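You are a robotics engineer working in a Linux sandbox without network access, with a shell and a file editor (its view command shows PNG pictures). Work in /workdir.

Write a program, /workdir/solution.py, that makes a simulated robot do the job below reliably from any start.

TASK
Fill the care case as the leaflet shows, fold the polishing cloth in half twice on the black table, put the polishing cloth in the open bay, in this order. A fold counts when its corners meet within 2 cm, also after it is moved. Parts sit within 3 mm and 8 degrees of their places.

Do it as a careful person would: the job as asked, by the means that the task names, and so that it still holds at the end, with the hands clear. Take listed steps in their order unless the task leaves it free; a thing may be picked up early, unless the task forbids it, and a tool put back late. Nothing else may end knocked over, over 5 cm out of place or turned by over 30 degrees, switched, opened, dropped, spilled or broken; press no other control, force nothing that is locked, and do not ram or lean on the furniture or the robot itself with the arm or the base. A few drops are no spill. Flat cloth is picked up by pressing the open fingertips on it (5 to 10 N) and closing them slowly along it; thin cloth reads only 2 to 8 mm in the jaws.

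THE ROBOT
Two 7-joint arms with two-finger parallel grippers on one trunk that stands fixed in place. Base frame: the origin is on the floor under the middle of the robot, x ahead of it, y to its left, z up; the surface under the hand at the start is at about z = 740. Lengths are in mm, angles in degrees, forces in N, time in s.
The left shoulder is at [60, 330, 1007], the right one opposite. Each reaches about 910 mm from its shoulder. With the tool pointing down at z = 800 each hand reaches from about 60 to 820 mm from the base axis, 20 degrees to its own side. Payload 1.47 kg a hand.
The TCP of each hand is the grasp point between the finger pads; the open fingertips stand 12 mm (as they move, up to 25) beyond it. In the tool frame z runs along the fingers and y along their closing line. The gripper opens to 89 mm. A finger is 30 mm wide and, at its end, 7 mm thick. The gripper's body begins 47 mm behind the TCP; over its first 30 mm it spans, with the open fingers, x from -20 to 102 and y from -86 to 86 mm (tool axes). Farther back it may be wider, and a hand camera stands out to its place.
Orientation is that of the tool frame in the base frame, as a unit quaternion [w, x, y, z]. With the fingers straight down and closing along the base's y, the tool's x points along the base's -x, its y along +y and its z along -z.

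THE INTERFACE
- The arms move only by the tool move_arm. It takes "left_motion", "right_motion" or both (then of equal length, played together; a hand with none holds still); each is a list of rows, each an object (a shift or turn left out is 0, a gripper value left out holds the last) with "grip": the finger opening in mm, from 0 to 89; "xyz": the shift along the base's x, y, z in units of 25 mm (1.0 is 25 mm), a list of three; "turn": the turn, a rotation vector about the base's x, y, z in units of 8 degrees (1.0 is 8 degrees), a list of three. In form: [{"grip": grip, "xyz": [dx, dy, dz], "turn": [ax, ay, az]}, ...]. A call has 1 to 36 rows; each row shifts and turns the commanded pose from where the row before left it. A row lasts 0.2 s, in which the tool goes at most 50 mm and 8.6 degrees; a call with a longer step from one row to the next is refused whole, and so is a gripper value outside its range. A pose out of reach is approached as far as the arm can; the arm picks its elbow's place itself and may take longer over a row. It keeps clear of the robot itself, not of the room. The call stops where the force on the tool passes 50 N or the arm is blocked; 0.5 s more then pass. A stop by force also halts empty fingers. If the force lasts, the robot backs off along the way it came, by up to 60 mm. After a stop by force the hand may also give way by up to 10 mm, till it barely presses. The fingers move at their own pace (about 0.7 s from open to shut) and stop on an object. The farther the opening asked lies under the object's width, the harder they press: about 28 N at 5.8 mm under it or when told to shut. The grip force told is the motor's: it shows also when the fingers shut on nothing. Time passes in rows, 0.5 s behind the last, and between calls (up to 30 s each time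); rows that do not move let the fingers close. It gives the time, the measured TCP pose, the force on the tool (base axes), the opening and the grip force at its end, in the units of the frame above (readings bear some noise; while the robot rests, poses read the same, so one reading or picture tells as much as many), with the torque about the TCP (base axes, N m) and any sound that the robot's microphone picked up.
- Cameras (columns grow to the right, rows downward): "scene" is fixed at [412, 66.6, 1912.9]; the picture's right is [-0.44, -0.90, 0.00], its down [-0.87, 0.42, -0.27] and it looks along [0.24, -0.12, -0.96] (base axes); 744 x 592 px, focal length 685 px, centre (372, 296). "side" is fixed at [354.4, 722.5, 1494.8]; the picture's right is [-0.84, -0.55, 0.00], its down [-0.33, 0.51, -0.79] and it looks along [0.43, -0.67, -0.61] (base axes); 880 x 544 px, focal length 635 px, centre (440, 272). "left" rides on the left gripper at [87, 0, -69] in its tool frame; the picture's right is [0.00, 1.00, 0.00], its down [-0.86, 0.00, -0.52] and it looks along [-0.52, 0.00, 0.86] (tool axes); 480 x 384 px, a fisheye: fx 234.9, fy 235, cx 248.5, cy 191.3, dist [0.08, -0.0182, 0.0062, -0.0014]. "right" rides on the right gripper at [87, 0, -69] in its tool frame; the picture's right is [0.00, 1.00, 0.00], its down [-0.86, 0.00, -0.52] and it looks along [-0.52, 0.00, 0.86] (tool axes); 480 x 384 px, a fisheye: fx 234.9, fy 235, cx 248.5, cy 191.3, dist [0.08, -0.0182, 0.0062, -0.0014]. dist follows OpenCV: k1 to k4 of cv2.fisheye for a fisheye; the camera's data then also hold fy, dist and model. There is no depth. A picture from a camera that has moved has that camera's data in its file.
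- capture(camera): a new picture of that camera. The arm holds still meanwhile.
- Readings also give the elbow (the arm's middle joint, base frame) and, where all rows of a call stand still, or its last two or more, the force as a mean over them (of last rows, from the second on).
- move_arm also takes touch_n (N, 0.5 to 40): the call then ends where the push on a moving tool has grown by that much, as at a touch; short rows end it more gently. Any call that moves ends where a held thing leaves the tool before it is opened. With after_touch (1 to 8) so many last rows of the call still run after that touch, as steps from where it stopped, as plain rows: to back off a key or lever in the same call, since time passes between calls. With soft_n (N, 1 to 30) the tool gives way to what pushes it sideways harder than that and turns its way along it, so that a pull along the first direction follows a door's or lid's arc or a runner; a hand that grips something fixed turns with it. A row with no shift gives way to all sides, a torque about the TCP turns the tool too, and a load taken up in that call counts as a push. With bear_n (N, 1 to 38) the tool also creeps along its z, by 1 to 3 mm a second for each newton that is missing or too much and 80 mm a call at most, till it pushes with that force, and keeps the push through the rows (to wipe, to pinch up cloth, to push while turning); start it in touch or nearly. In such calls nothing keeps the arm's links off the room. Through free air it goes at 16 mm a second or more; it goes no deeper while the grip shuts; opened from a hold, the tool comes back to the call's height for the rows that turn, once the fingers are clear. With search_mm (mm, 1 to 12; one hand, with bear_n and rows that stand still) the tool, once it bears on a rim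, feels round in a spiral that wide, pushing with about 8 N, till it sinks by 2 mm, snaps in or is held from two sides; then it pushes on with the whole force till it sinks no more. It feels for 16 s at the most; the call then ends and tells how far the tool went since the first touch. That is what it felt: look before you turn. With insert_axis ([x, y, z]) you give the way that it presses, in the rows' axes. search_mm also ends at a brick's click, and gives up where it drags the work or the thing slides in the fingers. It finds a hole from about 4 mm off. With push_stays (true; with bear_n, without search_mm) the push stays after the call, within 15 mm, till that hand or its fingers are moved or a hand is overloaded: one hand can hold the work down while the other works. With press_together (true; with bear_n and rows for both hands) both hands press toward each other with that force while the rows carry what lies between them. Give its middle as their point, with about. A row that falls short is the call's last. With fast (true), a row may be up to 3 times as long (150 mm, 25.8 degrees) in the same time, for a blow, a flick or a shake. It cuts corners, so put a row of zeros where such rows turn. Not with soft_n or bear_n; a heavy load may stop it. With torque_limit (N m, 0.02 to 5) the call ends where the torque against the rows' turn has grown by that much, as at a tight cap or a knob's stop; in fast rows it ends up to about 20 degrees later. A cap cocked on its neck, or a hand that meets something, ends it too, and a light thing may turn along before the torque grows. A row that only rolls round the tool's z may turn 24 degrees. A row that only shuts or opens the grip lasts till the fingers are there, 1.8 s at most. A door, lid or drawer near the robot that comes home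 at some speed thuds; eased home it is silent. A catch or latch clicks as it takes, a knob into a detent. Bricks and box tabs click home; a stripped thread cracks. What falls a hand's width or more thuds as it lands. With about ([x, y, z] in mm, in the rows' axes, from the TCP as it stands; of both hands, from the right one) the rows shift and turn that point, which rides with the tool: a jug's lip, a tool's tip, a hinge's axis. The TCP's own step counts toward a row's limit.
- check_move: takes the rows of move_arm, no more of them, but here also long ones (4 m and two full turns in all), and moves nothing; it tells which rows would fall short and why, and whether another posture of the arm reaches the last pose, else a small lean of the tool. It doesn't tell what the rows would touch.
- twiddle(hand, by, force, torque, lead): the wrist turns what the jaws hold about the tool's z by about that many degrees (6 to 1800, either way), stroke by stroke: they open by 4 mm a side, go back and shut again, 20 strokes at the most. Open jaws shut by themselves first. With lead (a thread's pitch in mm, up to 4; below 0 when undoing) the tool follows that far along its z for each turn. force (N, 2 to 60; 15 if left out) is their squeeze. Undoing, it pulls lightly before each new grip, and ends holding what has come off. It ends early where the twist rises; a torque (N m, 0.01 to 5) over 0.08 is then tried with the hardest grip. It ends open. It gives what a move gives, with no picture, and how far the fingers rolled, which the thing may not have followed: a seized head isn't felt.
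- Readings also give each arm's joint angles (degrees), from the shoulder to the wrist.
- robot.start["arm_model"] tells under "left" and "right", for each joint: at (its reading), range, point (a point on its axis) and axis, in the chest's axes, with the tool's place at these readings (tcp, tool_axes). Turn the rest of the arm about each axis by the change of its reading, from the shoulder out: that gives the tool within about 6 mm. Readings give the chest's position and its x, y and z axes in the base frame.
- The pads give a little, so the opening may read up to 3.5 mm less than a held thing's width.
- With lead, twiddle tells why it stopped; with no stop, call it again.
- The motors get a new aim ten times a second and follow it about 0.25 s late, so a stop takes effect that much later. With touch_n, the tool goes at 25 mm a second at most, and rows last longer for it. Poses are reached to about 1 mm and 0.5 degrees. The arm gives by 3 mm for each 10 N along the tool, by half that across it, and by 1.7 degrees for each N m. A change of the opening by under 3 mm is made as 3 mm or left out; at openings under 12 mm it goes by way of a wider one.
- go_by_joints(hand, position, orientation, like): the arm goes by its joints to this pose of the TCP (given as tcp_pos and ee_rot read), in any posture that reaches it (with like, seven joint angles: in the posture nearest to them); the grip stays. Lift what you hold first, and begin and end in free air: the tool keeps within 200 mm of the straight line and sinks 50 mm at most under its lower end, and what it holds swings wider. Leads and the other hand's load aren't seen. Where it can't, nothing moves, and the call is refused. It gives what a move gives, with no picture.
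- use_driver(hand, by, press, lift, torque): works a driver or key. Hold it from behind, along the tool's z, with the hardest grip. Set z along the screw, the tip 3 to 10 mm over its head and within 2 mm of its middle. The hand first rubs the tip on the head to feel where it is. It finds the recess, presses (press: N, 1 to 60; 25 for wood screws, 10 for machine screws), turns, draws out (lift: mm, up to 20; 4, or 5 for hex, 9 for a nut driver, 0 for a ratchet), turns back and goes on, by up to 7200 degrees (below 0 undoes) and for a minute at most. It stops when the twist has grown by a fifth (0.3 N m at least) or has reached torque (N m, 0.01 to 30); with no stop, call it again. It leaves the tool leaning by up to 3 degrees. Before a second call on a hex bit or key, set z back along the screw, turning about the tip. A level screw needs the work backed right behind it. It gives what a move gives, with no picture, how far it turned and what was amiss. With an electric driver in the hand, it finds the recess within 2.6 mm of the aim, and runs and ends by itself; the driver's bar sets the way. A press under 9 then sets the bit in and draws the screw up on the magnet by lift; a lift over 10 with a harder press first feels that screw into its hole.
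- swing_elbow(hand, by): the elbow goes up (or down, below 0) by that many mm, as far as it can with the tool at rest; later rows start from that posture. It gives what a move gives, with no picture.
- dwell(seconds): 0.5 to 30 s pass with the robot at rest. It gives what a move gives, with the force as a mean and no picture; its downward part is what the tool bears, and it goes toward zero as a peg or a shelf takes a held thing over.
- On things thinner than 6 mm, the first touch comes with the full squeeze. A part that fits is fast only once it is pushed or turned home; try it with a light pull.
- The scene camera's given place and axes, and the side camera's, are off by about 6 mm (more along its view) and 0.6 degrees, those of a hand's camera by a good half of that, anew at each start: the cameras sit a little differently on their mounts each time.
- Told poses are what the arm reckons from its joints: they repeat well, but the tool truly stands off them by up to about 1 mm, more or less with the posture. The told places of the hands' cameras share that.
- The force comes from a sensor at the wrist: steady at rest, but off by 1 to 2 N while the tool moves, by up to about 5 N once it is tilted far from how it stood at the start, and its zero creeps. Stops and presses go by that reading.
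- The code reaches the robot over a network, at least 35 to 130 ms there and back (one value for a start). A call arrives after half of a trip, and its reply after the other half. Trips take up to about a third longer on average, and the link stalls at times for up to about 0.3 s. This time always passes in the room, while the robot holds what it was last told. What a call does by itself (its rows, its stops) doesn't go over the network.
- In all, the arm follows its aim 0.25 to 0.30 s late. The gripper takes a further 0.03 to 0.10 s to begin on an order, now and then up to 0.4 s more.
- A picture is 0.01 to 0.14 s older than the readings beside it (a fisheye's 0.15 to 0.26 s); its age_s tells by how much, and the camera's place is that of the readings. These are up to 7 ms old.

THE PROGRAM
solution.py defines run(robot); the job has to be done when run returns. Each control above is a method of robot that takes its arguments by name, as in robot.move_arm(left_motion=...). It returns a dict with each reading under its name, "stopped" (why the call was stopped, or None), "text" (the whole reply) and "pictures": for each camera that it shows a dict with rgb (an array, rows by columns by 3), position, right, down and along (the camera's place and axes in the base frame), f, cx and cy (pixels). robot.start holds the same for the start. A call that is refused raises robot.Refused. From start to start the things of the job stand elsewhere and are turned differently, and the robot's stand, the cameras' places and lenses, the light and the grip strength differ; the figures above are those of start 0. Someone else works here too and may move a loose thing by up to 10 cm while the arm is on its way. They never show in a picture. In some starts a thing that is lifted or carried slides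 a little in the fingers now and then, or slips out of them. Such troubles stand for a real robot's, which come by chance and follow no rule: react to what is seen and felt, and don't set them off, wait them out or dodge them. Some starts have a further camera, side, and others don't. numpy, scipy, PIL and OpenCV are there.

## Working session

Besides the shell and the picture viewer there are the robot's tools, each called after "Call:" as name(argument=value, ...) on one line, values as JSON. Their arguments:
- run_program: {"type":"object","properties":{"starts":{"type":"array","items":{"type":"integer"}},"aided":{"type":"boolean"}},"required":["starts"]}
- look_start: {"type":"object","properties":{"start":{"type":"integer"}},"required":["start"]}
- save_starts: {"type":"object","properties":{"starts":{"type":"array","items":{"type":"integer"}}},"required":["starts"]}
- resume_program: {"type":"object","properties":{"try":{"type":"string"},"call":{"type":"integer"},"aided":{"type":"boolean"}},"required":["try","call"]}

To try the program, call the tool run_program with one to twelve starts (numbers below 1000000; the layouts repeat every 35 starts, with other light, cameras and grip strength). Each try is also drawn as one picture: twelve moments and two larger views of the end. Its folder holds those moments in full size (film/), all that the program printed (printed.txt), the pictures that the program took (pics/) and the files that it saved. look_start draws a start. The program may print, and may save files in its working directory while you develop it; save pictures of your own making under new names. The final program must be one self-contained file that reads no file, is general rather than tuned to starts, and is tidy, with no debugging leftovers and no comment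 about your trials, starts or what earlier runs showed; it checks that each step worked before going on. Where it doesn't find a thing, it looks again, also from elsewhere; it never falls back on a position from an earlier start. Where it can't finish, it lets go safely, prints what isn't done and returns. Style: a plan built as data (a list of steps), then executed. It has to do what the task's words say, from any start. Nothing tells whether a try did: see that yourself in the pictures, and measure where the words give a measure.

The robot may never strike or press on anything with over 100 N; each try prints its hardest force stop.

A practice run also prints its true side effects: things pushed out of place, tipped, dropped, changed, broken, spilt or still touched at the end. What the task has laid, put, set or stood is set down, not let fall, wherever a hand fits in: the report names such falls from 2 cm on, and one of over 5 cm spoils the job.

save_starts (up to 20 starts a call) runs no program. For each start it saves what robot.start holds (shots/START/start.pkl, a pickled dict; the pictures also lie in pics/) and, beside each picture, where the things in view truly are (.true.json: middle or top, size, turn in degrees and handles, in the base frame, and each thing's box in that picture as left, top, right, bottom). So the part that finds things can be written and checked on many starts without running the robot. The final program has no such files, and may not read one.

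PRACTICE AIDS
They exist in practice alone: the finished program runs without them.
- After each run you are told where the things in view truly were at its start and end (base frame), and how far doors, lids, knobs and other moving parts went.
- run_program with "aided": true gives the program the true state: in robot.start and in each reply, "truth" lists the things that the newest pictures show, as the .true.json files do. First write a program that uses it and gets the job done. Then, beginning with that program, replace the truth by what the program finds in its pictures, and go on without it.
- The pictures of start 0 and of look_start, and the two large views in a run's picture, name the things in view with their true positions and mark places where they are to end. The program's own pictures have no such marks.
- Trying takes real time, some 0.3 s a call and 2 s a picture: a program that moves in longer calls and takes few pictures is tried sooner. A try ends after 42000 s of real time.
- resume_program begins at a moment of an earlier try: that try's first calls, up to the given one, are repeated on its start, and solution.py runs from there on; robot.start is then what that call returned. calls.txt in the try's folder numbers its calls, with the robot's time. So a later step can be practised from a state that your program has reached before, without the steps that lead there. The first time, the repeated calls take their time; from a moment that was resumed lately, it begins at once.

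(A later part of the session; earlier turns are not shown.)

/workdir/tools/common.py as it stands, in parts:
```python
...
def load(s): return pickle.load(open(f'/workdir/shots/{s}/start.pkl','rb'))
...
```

View /workdir/view/a.png

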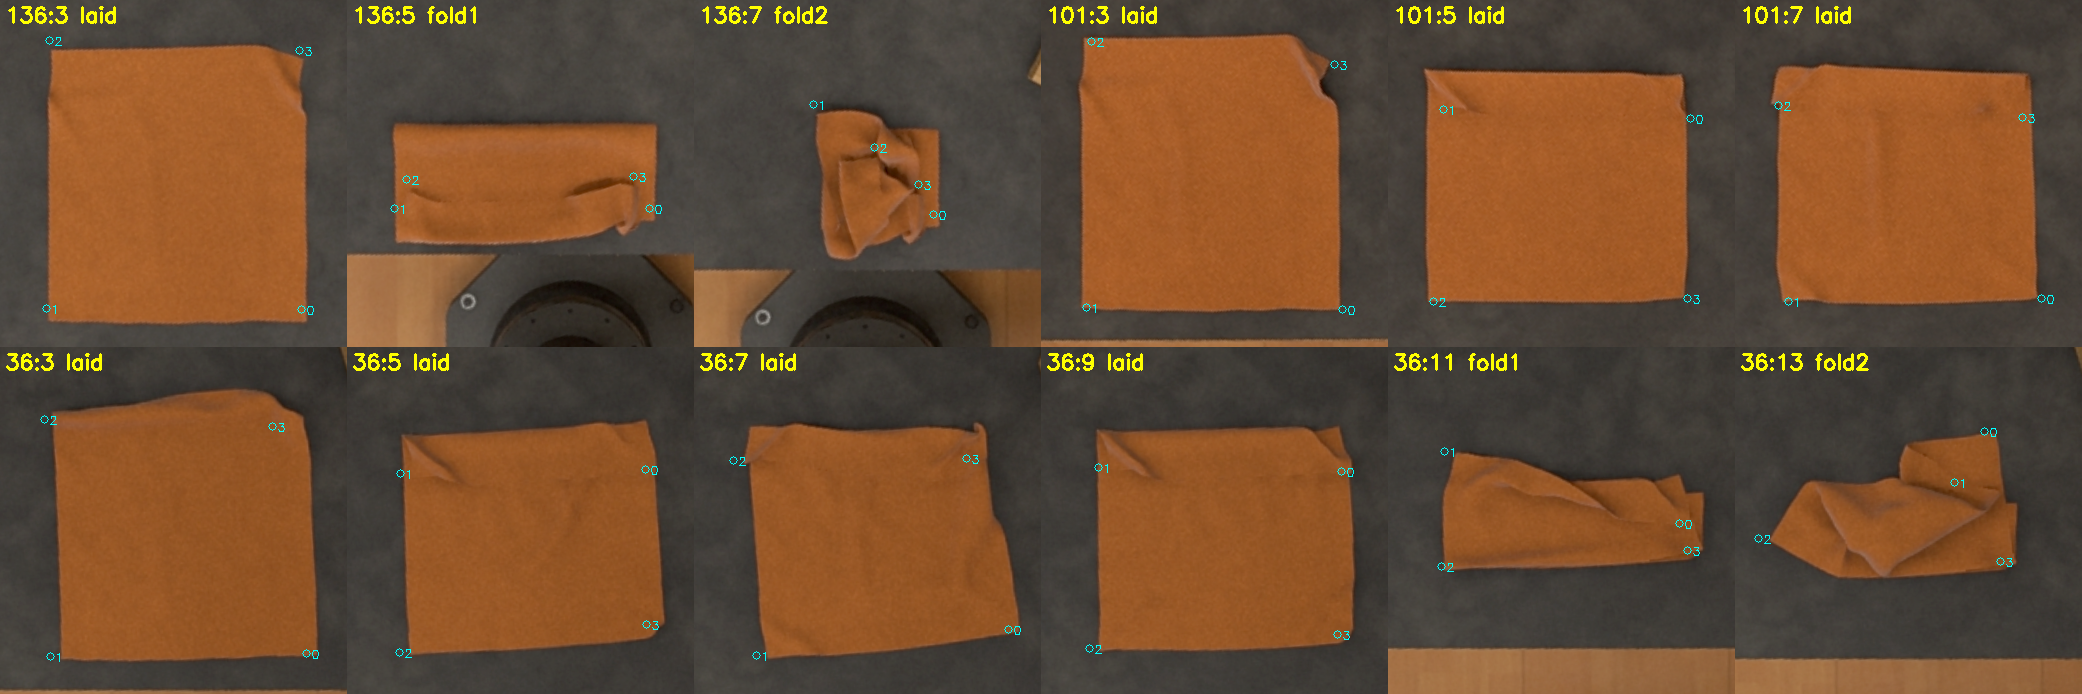

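```bash
cd /workdir; ls; cat src/a_base.py; cat src/b_body.py
```

```text
__pycache__
build.sh
exp
pics
runs
shots
solution.py
src
start0
tools
view
"""Fill the record care case, fold the polishing cloth twice and lay it in the open bay.

Lengths are in mm, angles in degrees, forces in N; places are in the robot's base frame.
"""
import copy
import itertools
from dataclasses import dataclass, field, replace

import cv2
import numpy as np
from scipy import ndimage
from scipy.optimize import least_squares
from scipy.spatial.transform import Rotation

HANDS = ("left", "right")
OTHER = {"left": "right", "right": "left"}
SIDE = {"left": 1.0, "right": -1.0}
OPEN = 89.0


class Trouble(Exception):
    """A step did not work; the message says what was seen or felt."""


# ---------------------------------------------------------------- geometry

def norm(v):
    return float(np.linalg.norm(v))


def unit(v):
    return np.asarray(v, float) / max(norm(v), 1e-9)


def heading(degrees):
    return np.array([np.cos(np.radians(degrees)), np.sin(np.radians(degrees))])


def bearing(v):
    return float(np.degrees(np.arctan2(v[1], v[0])))


def wrap(degrees, period=360.0):
    return (degrees + period / 2) % period - period / 2


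def across(v):
    return np.array([-v[1], v[0]])


def at(xy, z):
    """Points of the plane, raised to the height z."""
    xy = np.asarray(xy, float)[..., :2]
    return np.concatenate([xy, np.broadcast_to(z, xy.shape[:-1])[..., None]], -1)


def tip_length(gap):
    """How far the fingertips stand beyond the TCP; they swing on a 55 mm link."""
    return -30.0 + float(np.sqrt(55.0 ** 2 - (gap / 2 - 9.0) ** 2))


@dataclass(frozen=True)
class Pose:
    """A TCP place, the bearing of the tool's camera side, and the lean of the fingers.

    The lean is a level vector: the way the fingers point, as long as their angle to the plumb line.
    """
    pos: np.ndarray
    yaw: float
    lean: np.ndarray = field(default_factory=lambda: np.zeros(2))

    @property
    def rot(self):
        upright = Rotation.from_euler("xz", [180.0, self.yaw], degrees=True)
        return Rotation.from_rotvec([self.lean[1], -self.lean[0], 0.0], degrees=True) * upright

    @property
    def axes(self):
        return self.rot.as_matrix()

    @classmethod
    def of(cls, pos, rot, yaw_near):
        finger = rot.apply([0.0, 0.0, 1.0])
        lean = unit(finger[:2]) * np.degrees(np.arccos(np.clip(-finger[2], -1, 1)))
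        upright = Rotation.from_rotvec([-lean[1], lean[0], 0.0], degrees=True) * rot
        yaw = yaw_near + wrap(bearing(upright.apply([1.0, 0.0, 0.0])) - yaw_near)
        return cls(np.array(pos, float), yaw, lean)

    @classmethod
    def by_tip(cls, tip, yaw, lean=(0.0, 0.0), gap=0.0):
        """The pose that puts the middle of the fingertips at tip."""
        pose = cls(np.asarray(tip, float), yaw, np.asarray(lean, float))
        return pose.shifted(-tip_length(gap) * pose.axes[:, 2])

    def tip(self, gap=0.0):
        return self.pos + tip_length(gap) * self.axes[:, 2]

    def shifted(self, by):
        return replace(self, pos=self.pos + by)

    def raised(self, by):
        return self.shifted([0.0, 0.0, by])

    def at_height(self, z):
        return replace(self, pos=at(self.pos, z))

    def toward(self, other, share):
        return Pose(self.pos + share * (other.pos - self.pos), self.yaw + share * (other.yaw - self.yaw),
                    self.lean + share * (other.lean - self.lean))


class View:
    """One picture with its camera."""

    def __init__(self, picture):
        self.rgb = np.asarray(picture["rgb"])
        self.pos = np.array(picture["position"], float)
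        axes = np.array([picture[k] for k in ("right", "down", "along")], float).T
        self.axes = Rotation.from_matrix(axes).as_matrix()
        self.focal = np.array([picture["f"], picture.get("fy", picture["f"])], float)
        self.centre = np.array([picture["cx"], picture["cy"]], float)
        self.dist = np.array(picture["dist"], float) if picture.get("model") == "fisheye" else None

    def remounted(self, fix):
        """The same picture with its camera shifted (mm) and turned (degrees) about its own axes."""
        view = copy.copy(self)
        view.pos = self.pos + self.axes @ fix[:3]
        view.axes = self.axes @ Rotation.from_rotvec(fix[3:], degrees=True).as_matrix()
        return view

    def _bend(self, angle):
        return angle * np.polyval([*self.dist[::-1], 1.0], angle ** 2)

    def project(self, points):
        local = (np.asarray(points, float) - self.pos) @ self.axes
        if self.dist is None:
            return self.centre + self.focal * local[..., :2] / np.maximum(local[..., 2:], 1e-3)
        off = np.maximum(np.linalg.norm(local[..., :2], axis=-1, keepdims=True), 1e-9)
        angle = np.minimum(np.arctan2(off, local[..., 2:]), 1.5)
        return self.centre + self.focal * local[..., :2] / off * self._bend(angle)

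    def rays(self, pixels):
        flat = (np.asarray(pixels, float) - self.centre) / self.focal
        off = np.maximum(np.linalg.norm(flat, axis=-1, keepdims=True), 1e-9)
        if self.dist is None:
            angle = np.arctan(off)
        else:
            angles = np.linspace(0.0, 1.5, 1000)
            angle = np.interp(off, self._bend(angles), angles)
        return np.concatenate([flat / off * np.sin(angle), np.cos(angle)], -1) @ self.axes.T

    def on_level(self, pixels, z):
        rays = self.rays(pixels)
        return self.pos + rays * (z - self.pos[2]) / np.minimum(rays[..., 2:], -1e-3)

    def sample(self, points, image=None):
        """The picture's values at a grid of points in the room; zero outside the picture."""
        pixels = self.project(points).astype(np.float32)
        return cv2.remap(self.rgb if image is None else image, pixels[..., 0], pixels[..., 1], cv2.INTER_LINEAR)


class Grid:
    """A level raster as seen from above, with x upward and y to the left."""

    def __init__(self, centre, half, cell):
        self.cell = cell
        self.corner = np.asarray(centre, float)[:2] + half
        self.shape = tuple(int(n) for n in np.broadcast_to(half, 2) * 2 / cell)
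        self.xy = self.place(np.stack(np.indices(self.shape)[::-1], -1))

    def place(self, pixels):
        return self.corner - np.asarray(pixels, float)[..., ::-1] * self.cell

    def pixel(self, xy):
        return ((self.corner - np.asarray(xy, float)[..., :2]) / self.cell)[..., ::-1]

    def read(self, image, xy, outside=0.0):
        pixels = self.pixel(xy)
        return ndimage.map_coordinates(np.asarray(image, np.float32), np.atleast_2d(pixels).T[::-1], order=1,
                                       cval=outside).T.reshape(pixels.shape[:-1])


# ---------------------------------------------------------------- the robot

ROW_TIME = 0.2
MOST_ROWS = 36
WRIST_BACK, WRIST_OUT, ARM_SPAN = 247.0, 76.0, 634.0
ROLL_RANGE = 135.0


class Body:
    """Both arms and the cameras. It keeps track of the commanded poses, as rows are relative."""

    def __init__(self, robot):
        self.robot = robot
        self.now = robot.start
        chest = np.array(self.now["chest position"])
        self.shoulder = {h: chest + robot.start["arm_model"][h]["point"][0] for h in HANDS}
        self.mount = {h: np.zeros(6) for h in HANDS}
        self.aim = {}
        for hand in HANDS:
            roll = SIDE[hand] * self.now[hand + "_joint angles"][6]
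            self.aim[hand] = self.measured(hand, self.outward(hand, self.now[hand + "_tcp_pos"]) + roll)

    def measured(self, hand, yaw_near=None):
        w, x, y, z = self.now[hand + "_ee_rot"]
        yaw_near = self.aim[hand].yaw if yaw_near is None else yaw_near
        return Pose.of(self.now[hand + "_tcp_pos"], Rotation.from_quat([x, y, z, w]), yaw_near)

    def gap(self, hand):
        return self.now[hand + "_finger_gap"]

    def force(self, hand):
        return np.array(self.now[hand + "_force"])

    def outward(self, hand, xy):
        """The bearing from the shoulder to a place; the wrist rolls about equally far to both sides of it."""
        return bearing(np.asarray(xy)[:2] - self.shoulder[hand][:2])

    def stretch(self, hand, pose):
        """How far the wrist is from the shoulder at this pose."""
        finger = pose.axes[:, 2]
        span = pose.pos - WRIST_BACK * finger - self.shoulder[hand]
        along = span @ finger
        return float(np.hypot(along, norm(span - along * finger) - WRIST_OUT))

    def reaches(self, hand, pose):
        roll = abs(pose.yaw - self.outward(hand, pose.pos))
        return roll <= ROLL_RANGE and 220.0 <= self.stretch(hand, pose) <= ARM_SPAN

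    def reaching(self, hand, tip, yaw, gap=0.0):
        """The most upright pose that brings the fingertips to a place."""
        out = heading(self.outward(hand, tip))
        for lean in np.arange(0.0, 45.0):
            pose = Pose.by_tip(tip, yaw, lean * out, gap)
            if self.stretch(hand, pose) <= ARM_SPAN - 4.0:
                break
        return pose

    def look(self, camera):
        view = View(self.robot.capture(camera=camera)["pictures"][camera])
        return view.remounted(self.mount[camera]) if camera in HANDS else view

    def send(self, rows, **options):
        self.now = self.robot.move_arm(**{hand + "_motion": r for hand, r in rows.items()}, **options)
        return self.now["stopped"]

    def set_grip(self, hands, openings, **options):
        """Work the fingers through a list of openings, one to a row, while the arms stand."""
        hands = [hands] if isinstance(hands, str) else hands
        return self.send({h: [{"grip": float(g)} for g in np.atleast_1d(openings)] for h in hands}, **options)

    def _spaced(self, paths, speed):
        """Cut paths of equally many poses into rows, with a soft start and a soft end."""
        turn_rate = max(speed, 240.0) / 240.0 * 7.8
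        legs = [max(max(norm(b.pos - a.pos) / (speed * ROW_TIME), 1e-3,
                        np.hypot(b.yaw - a.yaw, norm(b.lean - a.lean)) / turn_rate)
                    for a, b in pairs) for pairs in zip(*(itertools.pairwise(p) for p in paths.values()))]
        marks = np.concatenate([[0.0], np.cumsum(legs)])
        soft_in, soft_out = ([0.5], [0.5, 0.15]) if speed > 80.0 else ([], [])
        steps = soft_in + [1.0] * max(int(np.ceil(marks[-1] - sum(soft_in + soft_out))), int(speed <= 80.0)) + soft_out
        places = np.interp(np.cumsum(steps) / sum(steps) * marks[-1], marks, np.arange(len(marks)))
        whole = np.minimum(places.astype(int), len(legs) - 1)
        return {hand: [path[0]] + [path[i].toward(path[i + 1], place - i) for i, place in zip(whole, places)]
                for hand, path in paths.items()}

    def move(self, paths, speed=240.0, grip=None, rest=0, pressing=False, **options):
        """Take one or both hands through their poses. Returns whether a touch ended the move."""
        paths = {h: [self.aim[h]] + (p if isinstance(p, list) else [p]) for h, p in paths.items()}
        poses = {h: p + [p[-1]] * rest for h, p in self._spaced(paths, speed).items()}
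        if speed > 240.0:
            options["fast"] = True
        for first in range(0, len(next(iter(poses.values()))) - 1, MOST_ROWS):
            part = {h: p[first:first + MOST_ROWS + 1] for h, p in poses.items()}
            stopped = self.send({h: [self._row(a, b, grip) for a, b in itertools.pairwise(p)]
                                 for h, p in part.items()}, **options)
            self.aim.update({h: p[-1] for h, p in part.items()})
            touched = bool(stopped) and "touch_n" in options and "as was asked" in stopped
            short = [h for h in part if self._off(h, self.aim[h]) > 8.0]
            for hand in part:
                if touched:
                    line = unit(part[hand][-1].pos - part[hand][0].pos)
                    gone = (self.measured(hand).pos - part[hand][0].pos) @ line
                    self.aim[hand] = replace(part[hand][0], pos=part[hand][0].pos + gone * line)
                elif stopped or short or (not pressing and self._off(hand, self.aim[hand]) > 2.0):
                    self.aim[hand] = self.measured(hand)
            if touched:
                return True
            if stopped or short:
                raise Trouble(stopped or f"the {short[0]} arm fell short of its aim")
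        return False

    def _off(self, hand, pose):
        actual = self.measured(hand)
        return max(norm(actual.pos - pose.pos), 2.0 * np.degrees((actual.rot * pose.rot.inv()).magnitude()))

    @staticmethod
    def _row(a, b, grip):
        row = {"xyz": ((b.pos - a.pos) / 25.0).tolist(),
               "turn": ((b.rot * a.rot.inv()).as_rotvec(degrees=True) / 8.0).tolist()}
        return row if grip is None else {**row, "grip": float(grip)}

    def trim(self, hand, pose):
        """Take out what is left between the measured pose and the wanted one."""
        for _ in range(2):
            if self._off(hand, pose) < 0.6:
                break
            self.send({hand: [self._row(self.measured(hand), pose, None), {}]})
        self.aim[hand] = pose
```

```bash
cd /workdir; cat exp/lib.py; cat exp/cl.py; cat exp/e3.py; cat tools/common.py; ls runs tools exp view | head -100
```

```text
import time, sys, os, pickle, traceback, json
LOG=open('log.txt','w'); T0=time.time()
START=int(os.getcwd().split('start')[-1].split('_')[0]) if 'start' in os.getcwd() else 0
def log(*a): print(*a,file=LOG,flush=True)
def r0(a,n=0): return np.round(np.asarray(a,float),n).astype(int if n==0 else float).tolist()
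_Body=Body
class Body(_Body):
    k=0
    def T(s,name): return [t for t in s.truth if t['name']==name][0]
    def __init__(s,robot):
        super().__init__(robot); s.truth=robot.start.get('truth',[]); s.verbose=True
    def note(s,r):
        if 'truth' in r: s.truth=list({t['name']:t for t in s.truth+r['truth']}.values())
    def corners(s): return np.array(s.T('polishing cloth')['own_corners'])
    def cl(s):
        try: t=s.T('polishing cloth'); return f"{r0(t['own_corners'])} {t['lies_open']}"
        except Exception: return ''
    def send(s,rows,**kw):
        st=super().send(rows,**kw); n=s.now; s.note(n)
        extra=[l for l in n['text'].split('\n') if not l.startswith(('left_','right_','time','chest')) and 'allow a turn' not in l]
        who=[f.name for f in traceback.extract_stack()[:-1] if f.name not in('move','set_grip')][-1]
        log(f"  [{n['time']:.1f} r{time.time()-T0:.0f}] {who}",*[f"{h[0]} {r0(n[h+'_tcp_pos'],1)} y{s.measured(h).yaw:.0f} l{norm(s.measured(h).lean):.0f} F{n[h+'_force']} g{n[h+'_finger_gap']}" for h in rows],' '.join(extra)[:170],s.cl() if s.verbose else '')
        return st
    def look(s,camera,tag=''):
        r=s.robot.capture(camera=camera); s.note(r); s.k+=1
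        p=r['pictures'][camera]
        tag=tag or traceback.extract_stack()[-2].name
        os.makedirs('obs',exist_ok=True)
        pickle.dump(dict(pic={k:v for k,v in p.items() if k!='rgb'},file=sorted(f for f in os.listdir('pics') if f.endswith(camera+'.png'))[-1],cam=camera,tag=tag,truth=s.truth,now={k:v for k,v in s.now.items() if k not in('pictures','truth','text','arm_model')},mount=s.mount.get(camera)),open(f'obs/{s.k:03d}.pkl','wb'))
        log(f'  pic {s.k} {camera} {tag}')
        v=View(p)
        return v.remounted(s.mount[camera]) if camera in HANDS else v
def yaw_for(B,h,xy,close_dir,prefer=None):
    if prefer is None: prefer=B.outward(h,xy)
    return prefer+wrap(bearing(close_dir)+90-prefer,180)
def home(h): return Pose(np.array([330.,SIDE[h]*430,1000.]),SIDE[h]*20)
PARTS={'groove wash bottle':(34,98),'stylus drops vial':(22,60),'bubble level':(42,32),'singles adapter':(38,38),'tip putty pot':(28,40),'groove brush':(26,38)}
def clear_parts(B,ylim=400):
    tb=B.T('black table')['top']; k=0; h='left'
    for n,(d,ht) in PARTS.items():
        try: t=B.T(n)
        except IndexError: continue
        if t['centre'][1]>tb[1]+ylim: continue
        yaw=yaw_for(B,h,t['centre'],across(heading(t['yaw']))) if 'brush' in n else B.outward(h,t['centre'])
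        g=B.reaching(h,at(t['centre'],740+max(ht-45,8)),yaw,d)
        B.move({h:[g.at_height(900),g]},speed=500,grip=d+25); B.set_grip(h,[d-6])
        tgt=np.array([tb[0]-320+k*65,tb[1]+610]); k+=1
        q=replace(g,pos=at(tgt,g.pos[2]+1))
        try: B.move({h:[g.at_height(930),q.at_height(930),q]},speed=500)
        except Trouble as e: log('clear',e)
        B.set_grip(h,[d+20]); B.move({h:B.aim[h].at_height(900)},speed=500)
def run(robot):
    B=Body(robot)
    try: experiment(B)
    except Exception: log(traceback.format_exc())

def pinch_pose(B,h,xy,cd,g,prefer=None,lean=None):
    yaw=yaw_for(B,h,xy,cd,prefer)
    if lean is not None: return Pose.by_tip(at(xy,741+15*np.sin(np.radians(abs(lean)))),yaw,lean*heading(yaw),g)
    s=np.sign(heading(yaw)@heading(B.outward(h,xy)))
    for l in range(0,30):
        P=Pose.by_tip(at(xy,741+15*np.sin(np.radians(l))),yaw,s*l*heading(yaw),g)
        if B.stretch(h,P.raised(20))<ARM_SPAN-2: return P
    return None
def over(B,h,P,z=100):
    Q=B.reaching(h,P.tip()+[0,0,z],P.yaw)
    return Q if B.stretch(h,P.raised(z))>ARM_SPAN-2 else P.raised(z)
def do_pinch(B,Ps,g,f=7,n=3,lift=25,z=100):
    B.move({h:[B.aim[h].at_height(max(B.aim[h].pos[2],765+z-20)),over(B,h,P,z),P.raised(8)] for h,P in Ps.items()},grip=g,speed=400,pressing=True)
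    for h,P in Ps.items():
        B.move({h:P.raised(-6)},speed=25,touch_n=3,pressing=True)
        B.set_grip(h,[g]*3+list(np.linspace(g,0,n+1)[1:]),bear_n=f)
    for h in Ps:
        try: B.move({h:B.aim[h].raised(lift)},speed=100)
        except Trouble as e: log(e)
    return all(B.gap(h)>0.6 for h in Ps)
def corner_pinch(B,h,i,prefer):
    for tr in range(4):
        c=B.corners(); mid=np.array(B.T('polishing cloth')['centre']); d=unit((mid-c[i])[:2])
        P=pinch_pose(B,h,c[i][:2]+d*(34+4*tr),d if tr%2==0 else across(d),36,prefer) or pinch_pose(B,h,c[i][:2]+d*(36+4*tr),across(d),36,prefer)
        if do_pinch(B,{h:P},36): return
    raise Trouble('no pinch')
def place(B):
    tb=B.T('black table')['top']; c=B.T('care case')
    ym=c['centre'][1]+abs(np.sin(np.radians(c['yaw'])))*108+abs(np.cos(np.radians(c['yaw'])))*166
    return tb[0]-355, max(ym+200,60)
def hang_lay(B,shake=False):
    x0,Y=place(B)
    a,b=B.aim['left'].pos,B.aim['right'].pos
    w=norm((a-b)[:2]); turn=wrap(90-bearing(a-b))
    yaw={h:np.clip(B.aim[h].yaw+turn,-100 if h=='left' else -115,115 if h=='left' else 100) for h in HANDS}
    def both(x,z,w): return {h:B.reaching(h,[x,Y+SIDE[h]*w/2,z],yaw[h]) for h in HANDS}
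    def path(*ps): return {h:[p[h] for p in ps] for h in HANDS}
    w=max(w-15,190)
    X=max(x0+60,330)
    B.move(path({h:B.reaching(h,B.aim[h].tip()+[-30,0,80],B.aim[h].yaw) for h in HANDS},both(X,1060,w)))
    B.move(both(X,1060,400),speed=25,touch_n=2.0)
    w=norm(B.aim['left'].tip()-B.aim['right'].tip())-3
    log('STRETCH',w)
    if shake:
        B.move(path(both(X+80,1090,w-6),both(X-40,1060,w-6),both(X+80,1090,w-6),both(X,1060,w)),speed=650)
    B.look('side')
    xs=max(x0-25,260)
    B.move(path(both(xs,1050,w),both(xs+20,980,w),both(x0+215,790,w),both(x0+300,756,w)),speed=200)
    B.set_grip(HANDS,[30])
    B.move({h:[over(B,h,B.aim[h],70),home(h)] for h in HANDS},speed=400); B.look('scene','laid')
    log('LAID',B.cl())
def order(B):
    c=B.corners(); i=np.argsort(c[:,0]); near=sorted(i[:2],key=lambda k:-c[k,1]); far=sorted(i[2:],key=lambda k:-c[k,1])
    return dict(zip(HANDS,near)),dict(zip(HANDS,far))
def flat(B):
    c=B.corners(); s=[norm(c[i]-c[i-1]) for i in range(4)]
    log('SIDES',r0(s),r0([norm(c[0]-c[2]),norm(c[1]-c[3])]))
    return min(s)>285 and B.T('polishing cloth')['lies_open']>.92
def flatten(B):
    B.move({h:home(h) for h in HANDS},speed=500); B.look('scene')
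    B.verbose=False; clear_parts(B,380); B.verbose=True
    corner_pinch(B,'left',2,0)
    c=B.corners()
    B.move({'left':B.reaching('left',at(c[3][:2]+[150,170],820),B.aim['left'].yaw+45)})
    corner_pinch(B,'right',3,-20)
    hang_lay(B,START%2==1)
    for k in range(3):
        if flat(B): return
        near,far=order(B)
        for h in HANDS: corner_pinch(B,h,near[h],SIDE[h]*10)
        hang_lay(B,START%2==1)
    flat(B)
def fold1(B,g,inx,iny,along,zrel=752,apex=.75,lean_end=0,f=7):
    near,far=order(B); c=B.corners()[:,:2]; Ps={}; tgt={}
    for h in HANDS:
        u=unit(c[near[h]]-c[far[h]]); v=unit(c[far[OTHER[h]]]-c[far[h]])
        Ps[h]=pinch_pose(B,h,c[far[h]]+u*inx+v*iny,u if along else v,g,SIDE[h]*80 if along else 0)
        tgt[h]=c[near[h]]-u*inx+unit(c[near[OTHER[h]]]-c[near[h]])*iny
    if not do_pinch(B,Ps,g,f,lift=12): raise Trouble('fold1 pinch')
    paths={}
    for h in HANDS:
        p0=Ps[h].tip()[:2]; L=norm(tgt[h]-p0); pts=[]
        for t in np.linspace(0,1,9)[1:]:
            q=at(p0+(tgt[h]-p0)*(1-np.cos(np.pi*t))/2,zrel+np.sin(np.pi*t)*L/2*apex)
            P=B.reaching(h,q,Ps[h].yaw)
            if lean_end and t*lean_end>norm(P.lean): P=Pose.by_tip(q,P.yaw,unit(p0-tgt[h])*lean_end*t)
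            pts.append(P)
        paths[h]=pts
    B.move(paths,speed=150)
    B.look('side','held1')
    B.set_grip(HANDS,[25])
    B.move({h:[B.aim[h].raised(60),home(h)] for h in HANDS},speed=300); B.look('scene','fold1')
    d=B.corners()
    log('FOLD1',[r0(d[far[h]]-d[near[h]]) for h in HANDS],'moved',[r0(d[near[h],:2]-c[near[h]]) for h in HANDS],B.T('polishing cloth')['top_z'])
    return near,far
def spread(B):
    c=B.corners(); return r0([norm(c[i]-c[j]) for i,j in ((0,1),(1,2),(2,3),(3,0),(0,2),(1,3))])
def fold2(B,near,far,g,ins,mode,f=7):
    c=B.corners()[:,:2]; h='left'
    L=(c[near['left']]+c[far['left']])/2; R=(c[near['right']]+c[far['right']])/2
    u=unit(R-L); v=across(u)
    p0=(L+u*ins if mode!='mid' else (L+R)/2)+v*70; p1=R-u*ins+v*70
    P=pinch_pose(B,h,p0,u,g,0)
    if not do_pinch(B,{h:P},g,f,lift=12): raise Trouble('fold2 pinch')
    if mode=='mid':
        B.move({h:P.raised(165)},speed=120); B.look('side','held2')
        B.move({h:[P.shifted(at(-u*15,130)),P.shifted(at(-u*140,25)),P.shifted(at(-u*160,12))]},speed=120)
    else:
        n=norm(p1-p0)
        B.move({h:[Pose.by_tip(at(p0+(p1-p0)*(1-np.cos(np.pi*t))/2,756+np.sin(np.pi*t)*n/2*.75),P.yaw) for t in np.linspace(0,1,9)[1:]]},speed=150)
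    B.look('side','held2')
    B.set_grip(h,[30])
    B.move({h:[B.aim[h].raised(70),home(h)]},speed=300); B.look('scene','fold2'); B.look('side','fold2')
    log('FOLD2',spread(B),B.cl(),B.T('polishing cloth')['top_z'])

STARTS=[1,36,71,106,4,39,74,109,31,66,101,136]
def experiment(B):
    k=STARTS.index(START)
    flatten(B)
    g,inx,iny,along,le=[(30,26,16,True,0),(40,31,16,True,0),(30,10,26,False,0),(30,12,26,False,40)][k%4]
    log('VAR',k,g,inx,iny,along,le)
    near,far=fold1(B,g,inx,iny,along,lean_end=le)
    fold2(B,near,far,40,34,'mid' if k//4==1 else 'end',f=9 if k>=8 else 7)
import pickle, json, glob, os, numpy as np, cv2
def load(s): return pickle.load(open(f'/workdir/shots/{s}/start.pkl','rb'))
def truth(s):
    out={}
    for f in sorted(glob.glob(f'/workdir/shots/{s}/pics/*.true.json')):
        for t in json.load(open(f))['things']: out.setdefault(t['name'],t)
    return out
def save(name,rgb): cv2.imwrite('/workdir/view/'+name,np.ascontiguousarray(rgb[...,::-1]))
def tile(ims,n):
    h=max(i.shape[0] for i in ims); w=max(i.shape[1] for i in ims)
    r=(len(ims)+n-1)//n
    o=np.zeros((r*h,n*w,3),np.uint8)
    for k,i in enumerate(ims): o[k//n*h:k//n*h+i.shape[0],k%n*w:k%n*w+i.shape[1]]=i
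    return o
def label(im,t):
    im=np.ascontiguousarray(im).copy(); cv2.putText(im,str(t),(5,22),0,0.7,(255,255,0),2); return im
def pics(run,pat='*'):
    return sorted(f for f in glob.glob(f'/workdir/runs/{run}/pics/{pat}.png'))
def rd(f): return cv2.imread(f)[...,::-1].copy()
def pic(f):
    p=json.load(open(f[:-4]+'.json')); p['rgb']=rd(f); return p
def zoom(im,k): return cv2.resize(im,None,fx=k,fy=k,interpolation=cv2.INTER_CUBIC if k>1 else cv2.INTER_AREA)
def nm(f): return os.path.basename(f)[:-4]
def obs(run):
    out=[]
    for f in sorted(glob.glob(f'/workdir/runs/{run}/obs/*.pkl')):
        o=pickle.load(open(f,'rb')); o['pic']['rgb']=rd(f'/workdir/runs/{run}/pics/'+o['file']); o['k']=int(f[-7:-4]); o['run']=run
        o['T']={t['name']:t for t in o['truth']}; out.append(o)
    return out
def runs(n): return sorted((os.path.basename(p) for p in glob.glob(f'/workdir/runs/{n:03d}_*')),key=lambda r:int(r.split('start')[1].split('_')[0]))
def src(*names):
    import types,sys
    m=types.ModuleType('S'); sys.modules['S']=m
    for f in sorted(glob.glob('/workdir/src/*.py')):
        if not names or os.path.basename(f)[0] in names: exec(compile(open(f).read(),f,'exec'),m.__dict__)
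    return m
def top(S,o,half=220,cell=1.0,z=743,centre=None,mark=True,gamma=.8):
    v=S.View(o['pic']); c=o['T'].get('polishing cloth')
    if o.get('mount') is not None: v=v.remounted(o['mount'])
    g=S.Grid(centre if centre is not None else c['centre'],half,cell)
    im=v.sample(S.at(g.xy,z)); im=((im/255.)**gamma*255).astype(np.uint8)
    if mark and c:
        for i,p in enumerate(c['own_corners']):
            u=g.pixel(v.on_level(v.project(p),z)).astype(int); cv2.circle(im,tuple(u.tolist()),4,(0,255,255),1); cv2.putText(im,str(i),tuple((u+5).tolist()),0,.4,(0,255,255))
    return label(im,f"{o['run'].split('start')[1]}:{o['k']} {o['tag']}")
exp:
cl.py
e1.py
e2.py
e3.py
lib.py

runs:
003_start0
004_start1
004_start13
004_start22
004_start27
005_start0
005_start1
005_start15
005_start22
005_start28
005_start3
005_start4
005_start9
006_start1
006_start101
006_start106
006_start109
006_start136
006_start31
006_start36
006_start39
006_start4
006_start66
006_start71
006_start74

tools:
common.py

view:
a.png
all.txt
sc0.png
sc12.png
sc18.png
sc24.png
sc30.png
sc6.png
```

View /workdir/start0/pics/000_scene.png

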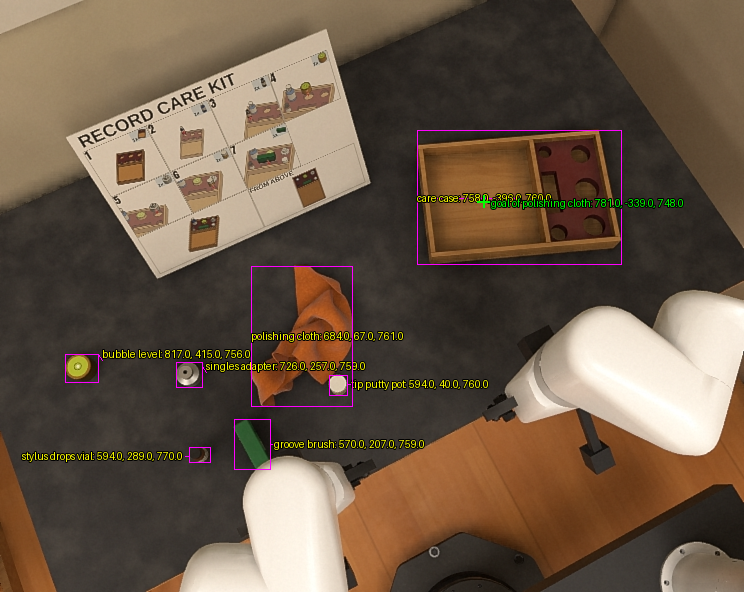

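```bash
cd /workdir; cat shots/0/pics/000_scene.true.json | python -c "
import json,sys
d=json.load(sys.stdin)
for k,v in d.items():
    if k!='things': print(k,v)
for t in d['things']: print(t)
"; tail -30 runs/006_start136/log.txt; ls runs/006_start136 runs/006_start136/film
```

```text
time_s 0.0
{'name': 'care case', 'centre': [758.0, -396.0, 760.0], 'size': [216.0, 332.0, 40.0], 'yaw': 158.0, 'tilt': 0, 'foot_top_z': [740.0, 780.0], 'box': [417, 130, 621, 264]}
{'name': 'groove wash bottle', 'centre': [469.0, 211.0, 789.0], 'size': [34.0, 34.0, 98.0], 'yaw': 116.0, 'tilt': 0, 'foot_top_z': [740.0, 838.0]}
{'name': 'stylus drops vial', 'centre': [594.0, 289.0, 770.0], 'size': [22.0, 22.0, 60.0], 'yaw': -48.0, 'tilt': 0, 'foot_top_z': [740.0, 800.0], 'box': [189, 447, 210, 462]}
{'name': 'bubble level', 'centre': [817.0, 415.0, 756.0], 'size': [42.0, 42.0, 32.0], 'yaw': 175.0, 'tilt': 0, 'foot_top_z': [740.0, 772.0], 'box': [65, 354, 98, 382]}
{'name': 'singles adapter', 'centre': [726.0, 257.0, 759.0], 'size': [38.0, 38.0, 38.0], 'yaw': -72.0, 'tilt': 0, 'foot_top_z': [740.0, 778.0], 'box': [176, 362, 202, 387]}
{'name': 'tip putty pot', 'centre': [594.0, 40.0, 760.0], 'size': [28.0, 28.0, 40.0], 'yaw': -169.0, 'tilt': 0, 'foot_top_z': [740.0, 780.0], 'box': [329, 375, 347, 395]}
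{'name': 'groove brush', 'centre': [570.0, 207.0, 759.0], 'size': [80.0, 26.0, 38.0], 'yaw': 5.0, 'tilt': 0, 'foot_top_z': [740.0, 778.0], 'box': [234, 419, 270, 469]}
{'name': 'polishing cloth', 'centre': [684.0, 67.0, 761.0], 'corners': [[824.0, 16.0, 746.0], [621.0, 167.0, 766.0], [610.0, 63.0, 743.0], [750.0, -39.0, 752.0]], 'top_z': 798.0, 'own_corners': [[615.0, 151.0, 741.0], [677.0, 60.0, 741.0], [824.0, 16.0, 746.0], [610.0, 63.0, 743.0]], 'lies_open': 0.24, 'box': [251, 266, 352, 406]}
{'name': 'black table', 'top': [800.0, -70.0, 740.0], 'size': [1290.0, 710.0], 'yaw': -90.0}
{'name': 'open bay', 'top': [781.0, -339.0, 748.0], 'size': [200.0, 194.0], 'yaw': 158.0}
  [86.6 r599] hang_lay l [694.9, 190.3, 780.4] y26 l0 F[-0.2, 0.1, 0.1] g29.6 r [694.8, -70.7, 779.0] y6 l0 F[-0.2, -0.1, 0.0] g29.6  [[429, -106, 744], [430, 187, 744], [738, 184, 741], [707, -97, 741]] 0.97
  [89.3 r609] hang_lay l [329.5, 430.0, 999.5] y20 l0 F[0.0, 0.1, 0.1] g29.6 r [328.7, -429.7, 999.3] y-20 l0 F[-0.1, -0.3, -0.1] g29.6  [[429, -106, 744], [430, 187, 744], [738, 184, 741], [727, -103, 741]] 0.98
  pic 3 scene laid
LAID [[429, -106, 744], [430, 187, 744], [738, 184, 741], [727, -103, 741]] 0.98
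SIDES [298, 293, 308, 287] [424, 415]
VAR 11 30 12 26 False 40
  [92.1 r618] do_pinch l [724.5, 157.9, 773.5] y-2 l0 F[0.0, 0.2, 0.2] g29.6 r [714.9, -77.2, 772.8] y-2 l0 F[-0.3, -0.3, -0.1] g29.6  [[429, -106, 744], [430, 187, 744], [738, 184, 741], [727, -103, 741]] 0.98
  [93.3 r626] do_pinch l [724.8, 157.6, 767.0] y-2 l0 F[0.4, -0.1, 1.7] g29.6 stopped in row 3 (left hand): the force on the tool changed by as much as was asked; the commanded pose now lies on the row's line, as far along as the tool got [[429, -106, 744], [430, 187, 744], [739, 184, 741], [727, -103, 741]] 0.98
  [100.3 r680] do_pinch l [726.0, 157.7, 766.7] y-2 l0 F[0.8, 0.0, 6.2] g2.3  [[433, -106, 744], [430, 187, 744], [738, 170, 741], [736, -93, 741]] 0.96
  [101.6 r694] do_pinch r [715.1, -77.3, 766.3] y-2 l0 F[0.0, -0.3, 0.9] g29.6 stopped in row 3 (right hand): the force on the tool changed by as much as was asked; the commanded pose now lies on the row's line, as far along as the tool got [[433, -106, 744], [430, 187, 744], [738, 171, 741], [738, -93, 741]] 0.96
  [104.2 r721] do_pinch r [716.7, -74.9, 765.6] y-2 l1 F[-1.3, 0.8, 6.8] g2.3  [[433, -106, 744], [430, 187, 744], [739, 170, 741], [741, -76, 741]] 0.94
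  [105.4 r733] do_pinch l [725.8, 158.3, 779.2] y-2 l0 F[-0.1, -0.1, -0.1] g1.6  [[433, -106, 744], [431, 187, 744], [739, 165, 746], [741, -76, 741]] 0.94
  [106.6 r744] do_pinch r [714.5, -77.6, 770.9] y-2 l0 F[-0.2, 0.2, -0.1] g2.3  [[433, -106, 744], [431, 187, 744], [739, 165, 746], [739, -79, 745]] 0.94
  [110.6 r786] fold1 l [428.1, 160.0, 772.8] y-3 l40 F[-0.6, 0.0, 5.2] g1.6 r [426.5, -79.0, 772.7] y-3 l40 F[-1.3, 2.4, 1.7] g2.3  [[431, -106, 741], [431, 187, 741], [461, 157, 748], [462, -81, 769]] 0.4
  pic 4 side held1
  [112.5 r810] fold1 l [428.1, 159.9, 773.5] y-3 l40 F[-0.6, 0.2, -0.3] g24.8 r [426.4, -78.9, 773.4] y-3 l40 F[-1.4, 1.0, -2.4] g24.4  [[430, -106, 742], [432, 188, 741], [464, 172, 746], [465, -88, 763]] 0.41
  [115.3 r824] fold1 l [329.2, 430.7, 997.7] y20 l1 F[0.2, 0.0, 0.0] g24.8 r [329.3, -430.6, 998.0] y-20 l0 F[-0.1, 0.0, -0.2] g24.4  [[431, -106, 742], [431, 188, 741], [465, 173, 747], [469, -87, 745]] 0.41
  pic 5 scene fold1
FOLD1 [[34, -15, 6], [38, 19, 3]] moved [[1, 1], [2, 0]] 763.0
  [117.6 r835] do_pinch l [518.3, 147.8, 772.7] y0 l0 F[0.1, 0.0, 0.2] g39.6  [[431, -106, 742], [434, 188, 741], [467, 173, 746], [469, -86, 745]] 0.42
  [118.8 r846] do_pinch l [518.6, 147.8, 767.2] y0 l0 F[0.3, -0.1, 1.7] g39.6 stopped in row 3 (left hand): the force on the tool changed by as much as was asked; the commanded pose now lies on the row's line, as far along as the tool got [[431, -106, 742], [434, 188, 741], [467, 173, 746], [469, -86, 745]] 0.42
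  [122.0 r883] do_pinch l [520.4, 146.8, 767.0] y0 l1 F[0.7, 0.1, 8.8] g2.0  [[443, -96, 742], [447, 191, 741], [471, 180, 752], [481, -73, 745]] 0.39
  [123.2 r901] do_pinch l [518.1, 147.4, 774.6] y0 l1 F[0.0, 0.0, 0.1] g2.0  [[443, -96, 742], [444, 192, 741], [470, 182, 755], [481, -73, 745]] 0.4
  [126.2 r940] fold2 l [520.1, -61.6, 780.3] y0 l0 F[0.0, 0.3, 1.1] g2.0  [[442, -94, 741], [572, 34, 770], [520, -28, 755], [477, -76, 745]] 0.21
  pic 6 side held2
  [127.3 r953] fold2 l [520.1, -61.9, 780.6] y0 l0 F[0.0, 0.1, 0.3] g30.0  [[442, -94, 741], [571, 39, 767], [522, -23, 758], [477, -75, 745]] 0.21
  [130.5 r967] fold2 l [329.9, 430.5, 999.4] y20 l0 F[0.2, 0.0, -0.1] g30.0  [[442, -94, 741], [572, 43, 763], [522, -26, 758], [477, -76, 746]] 0.21
  pic 7 scene fold2
  pic 8 side fold2
FOLD2 [190, 85, 68, 40, 106, 153] [[442, -94, 741], [572, 43, 763], [522, -26, 758], [477, -76, 746]] 0.21 788.0
runs/006_start136:
calls.txt
film
film.png
log.txt
obs
pics
printed.txt
solution.py

runs/006_start136/film:
00_0s.png
01_10s.png
02_22s.png
03_35s.png
04_51s.png
05_66s.png
06_82s.png
07_89s.png
08_107s.png
09_115s.png
10_130s.png
11_131s.png
```

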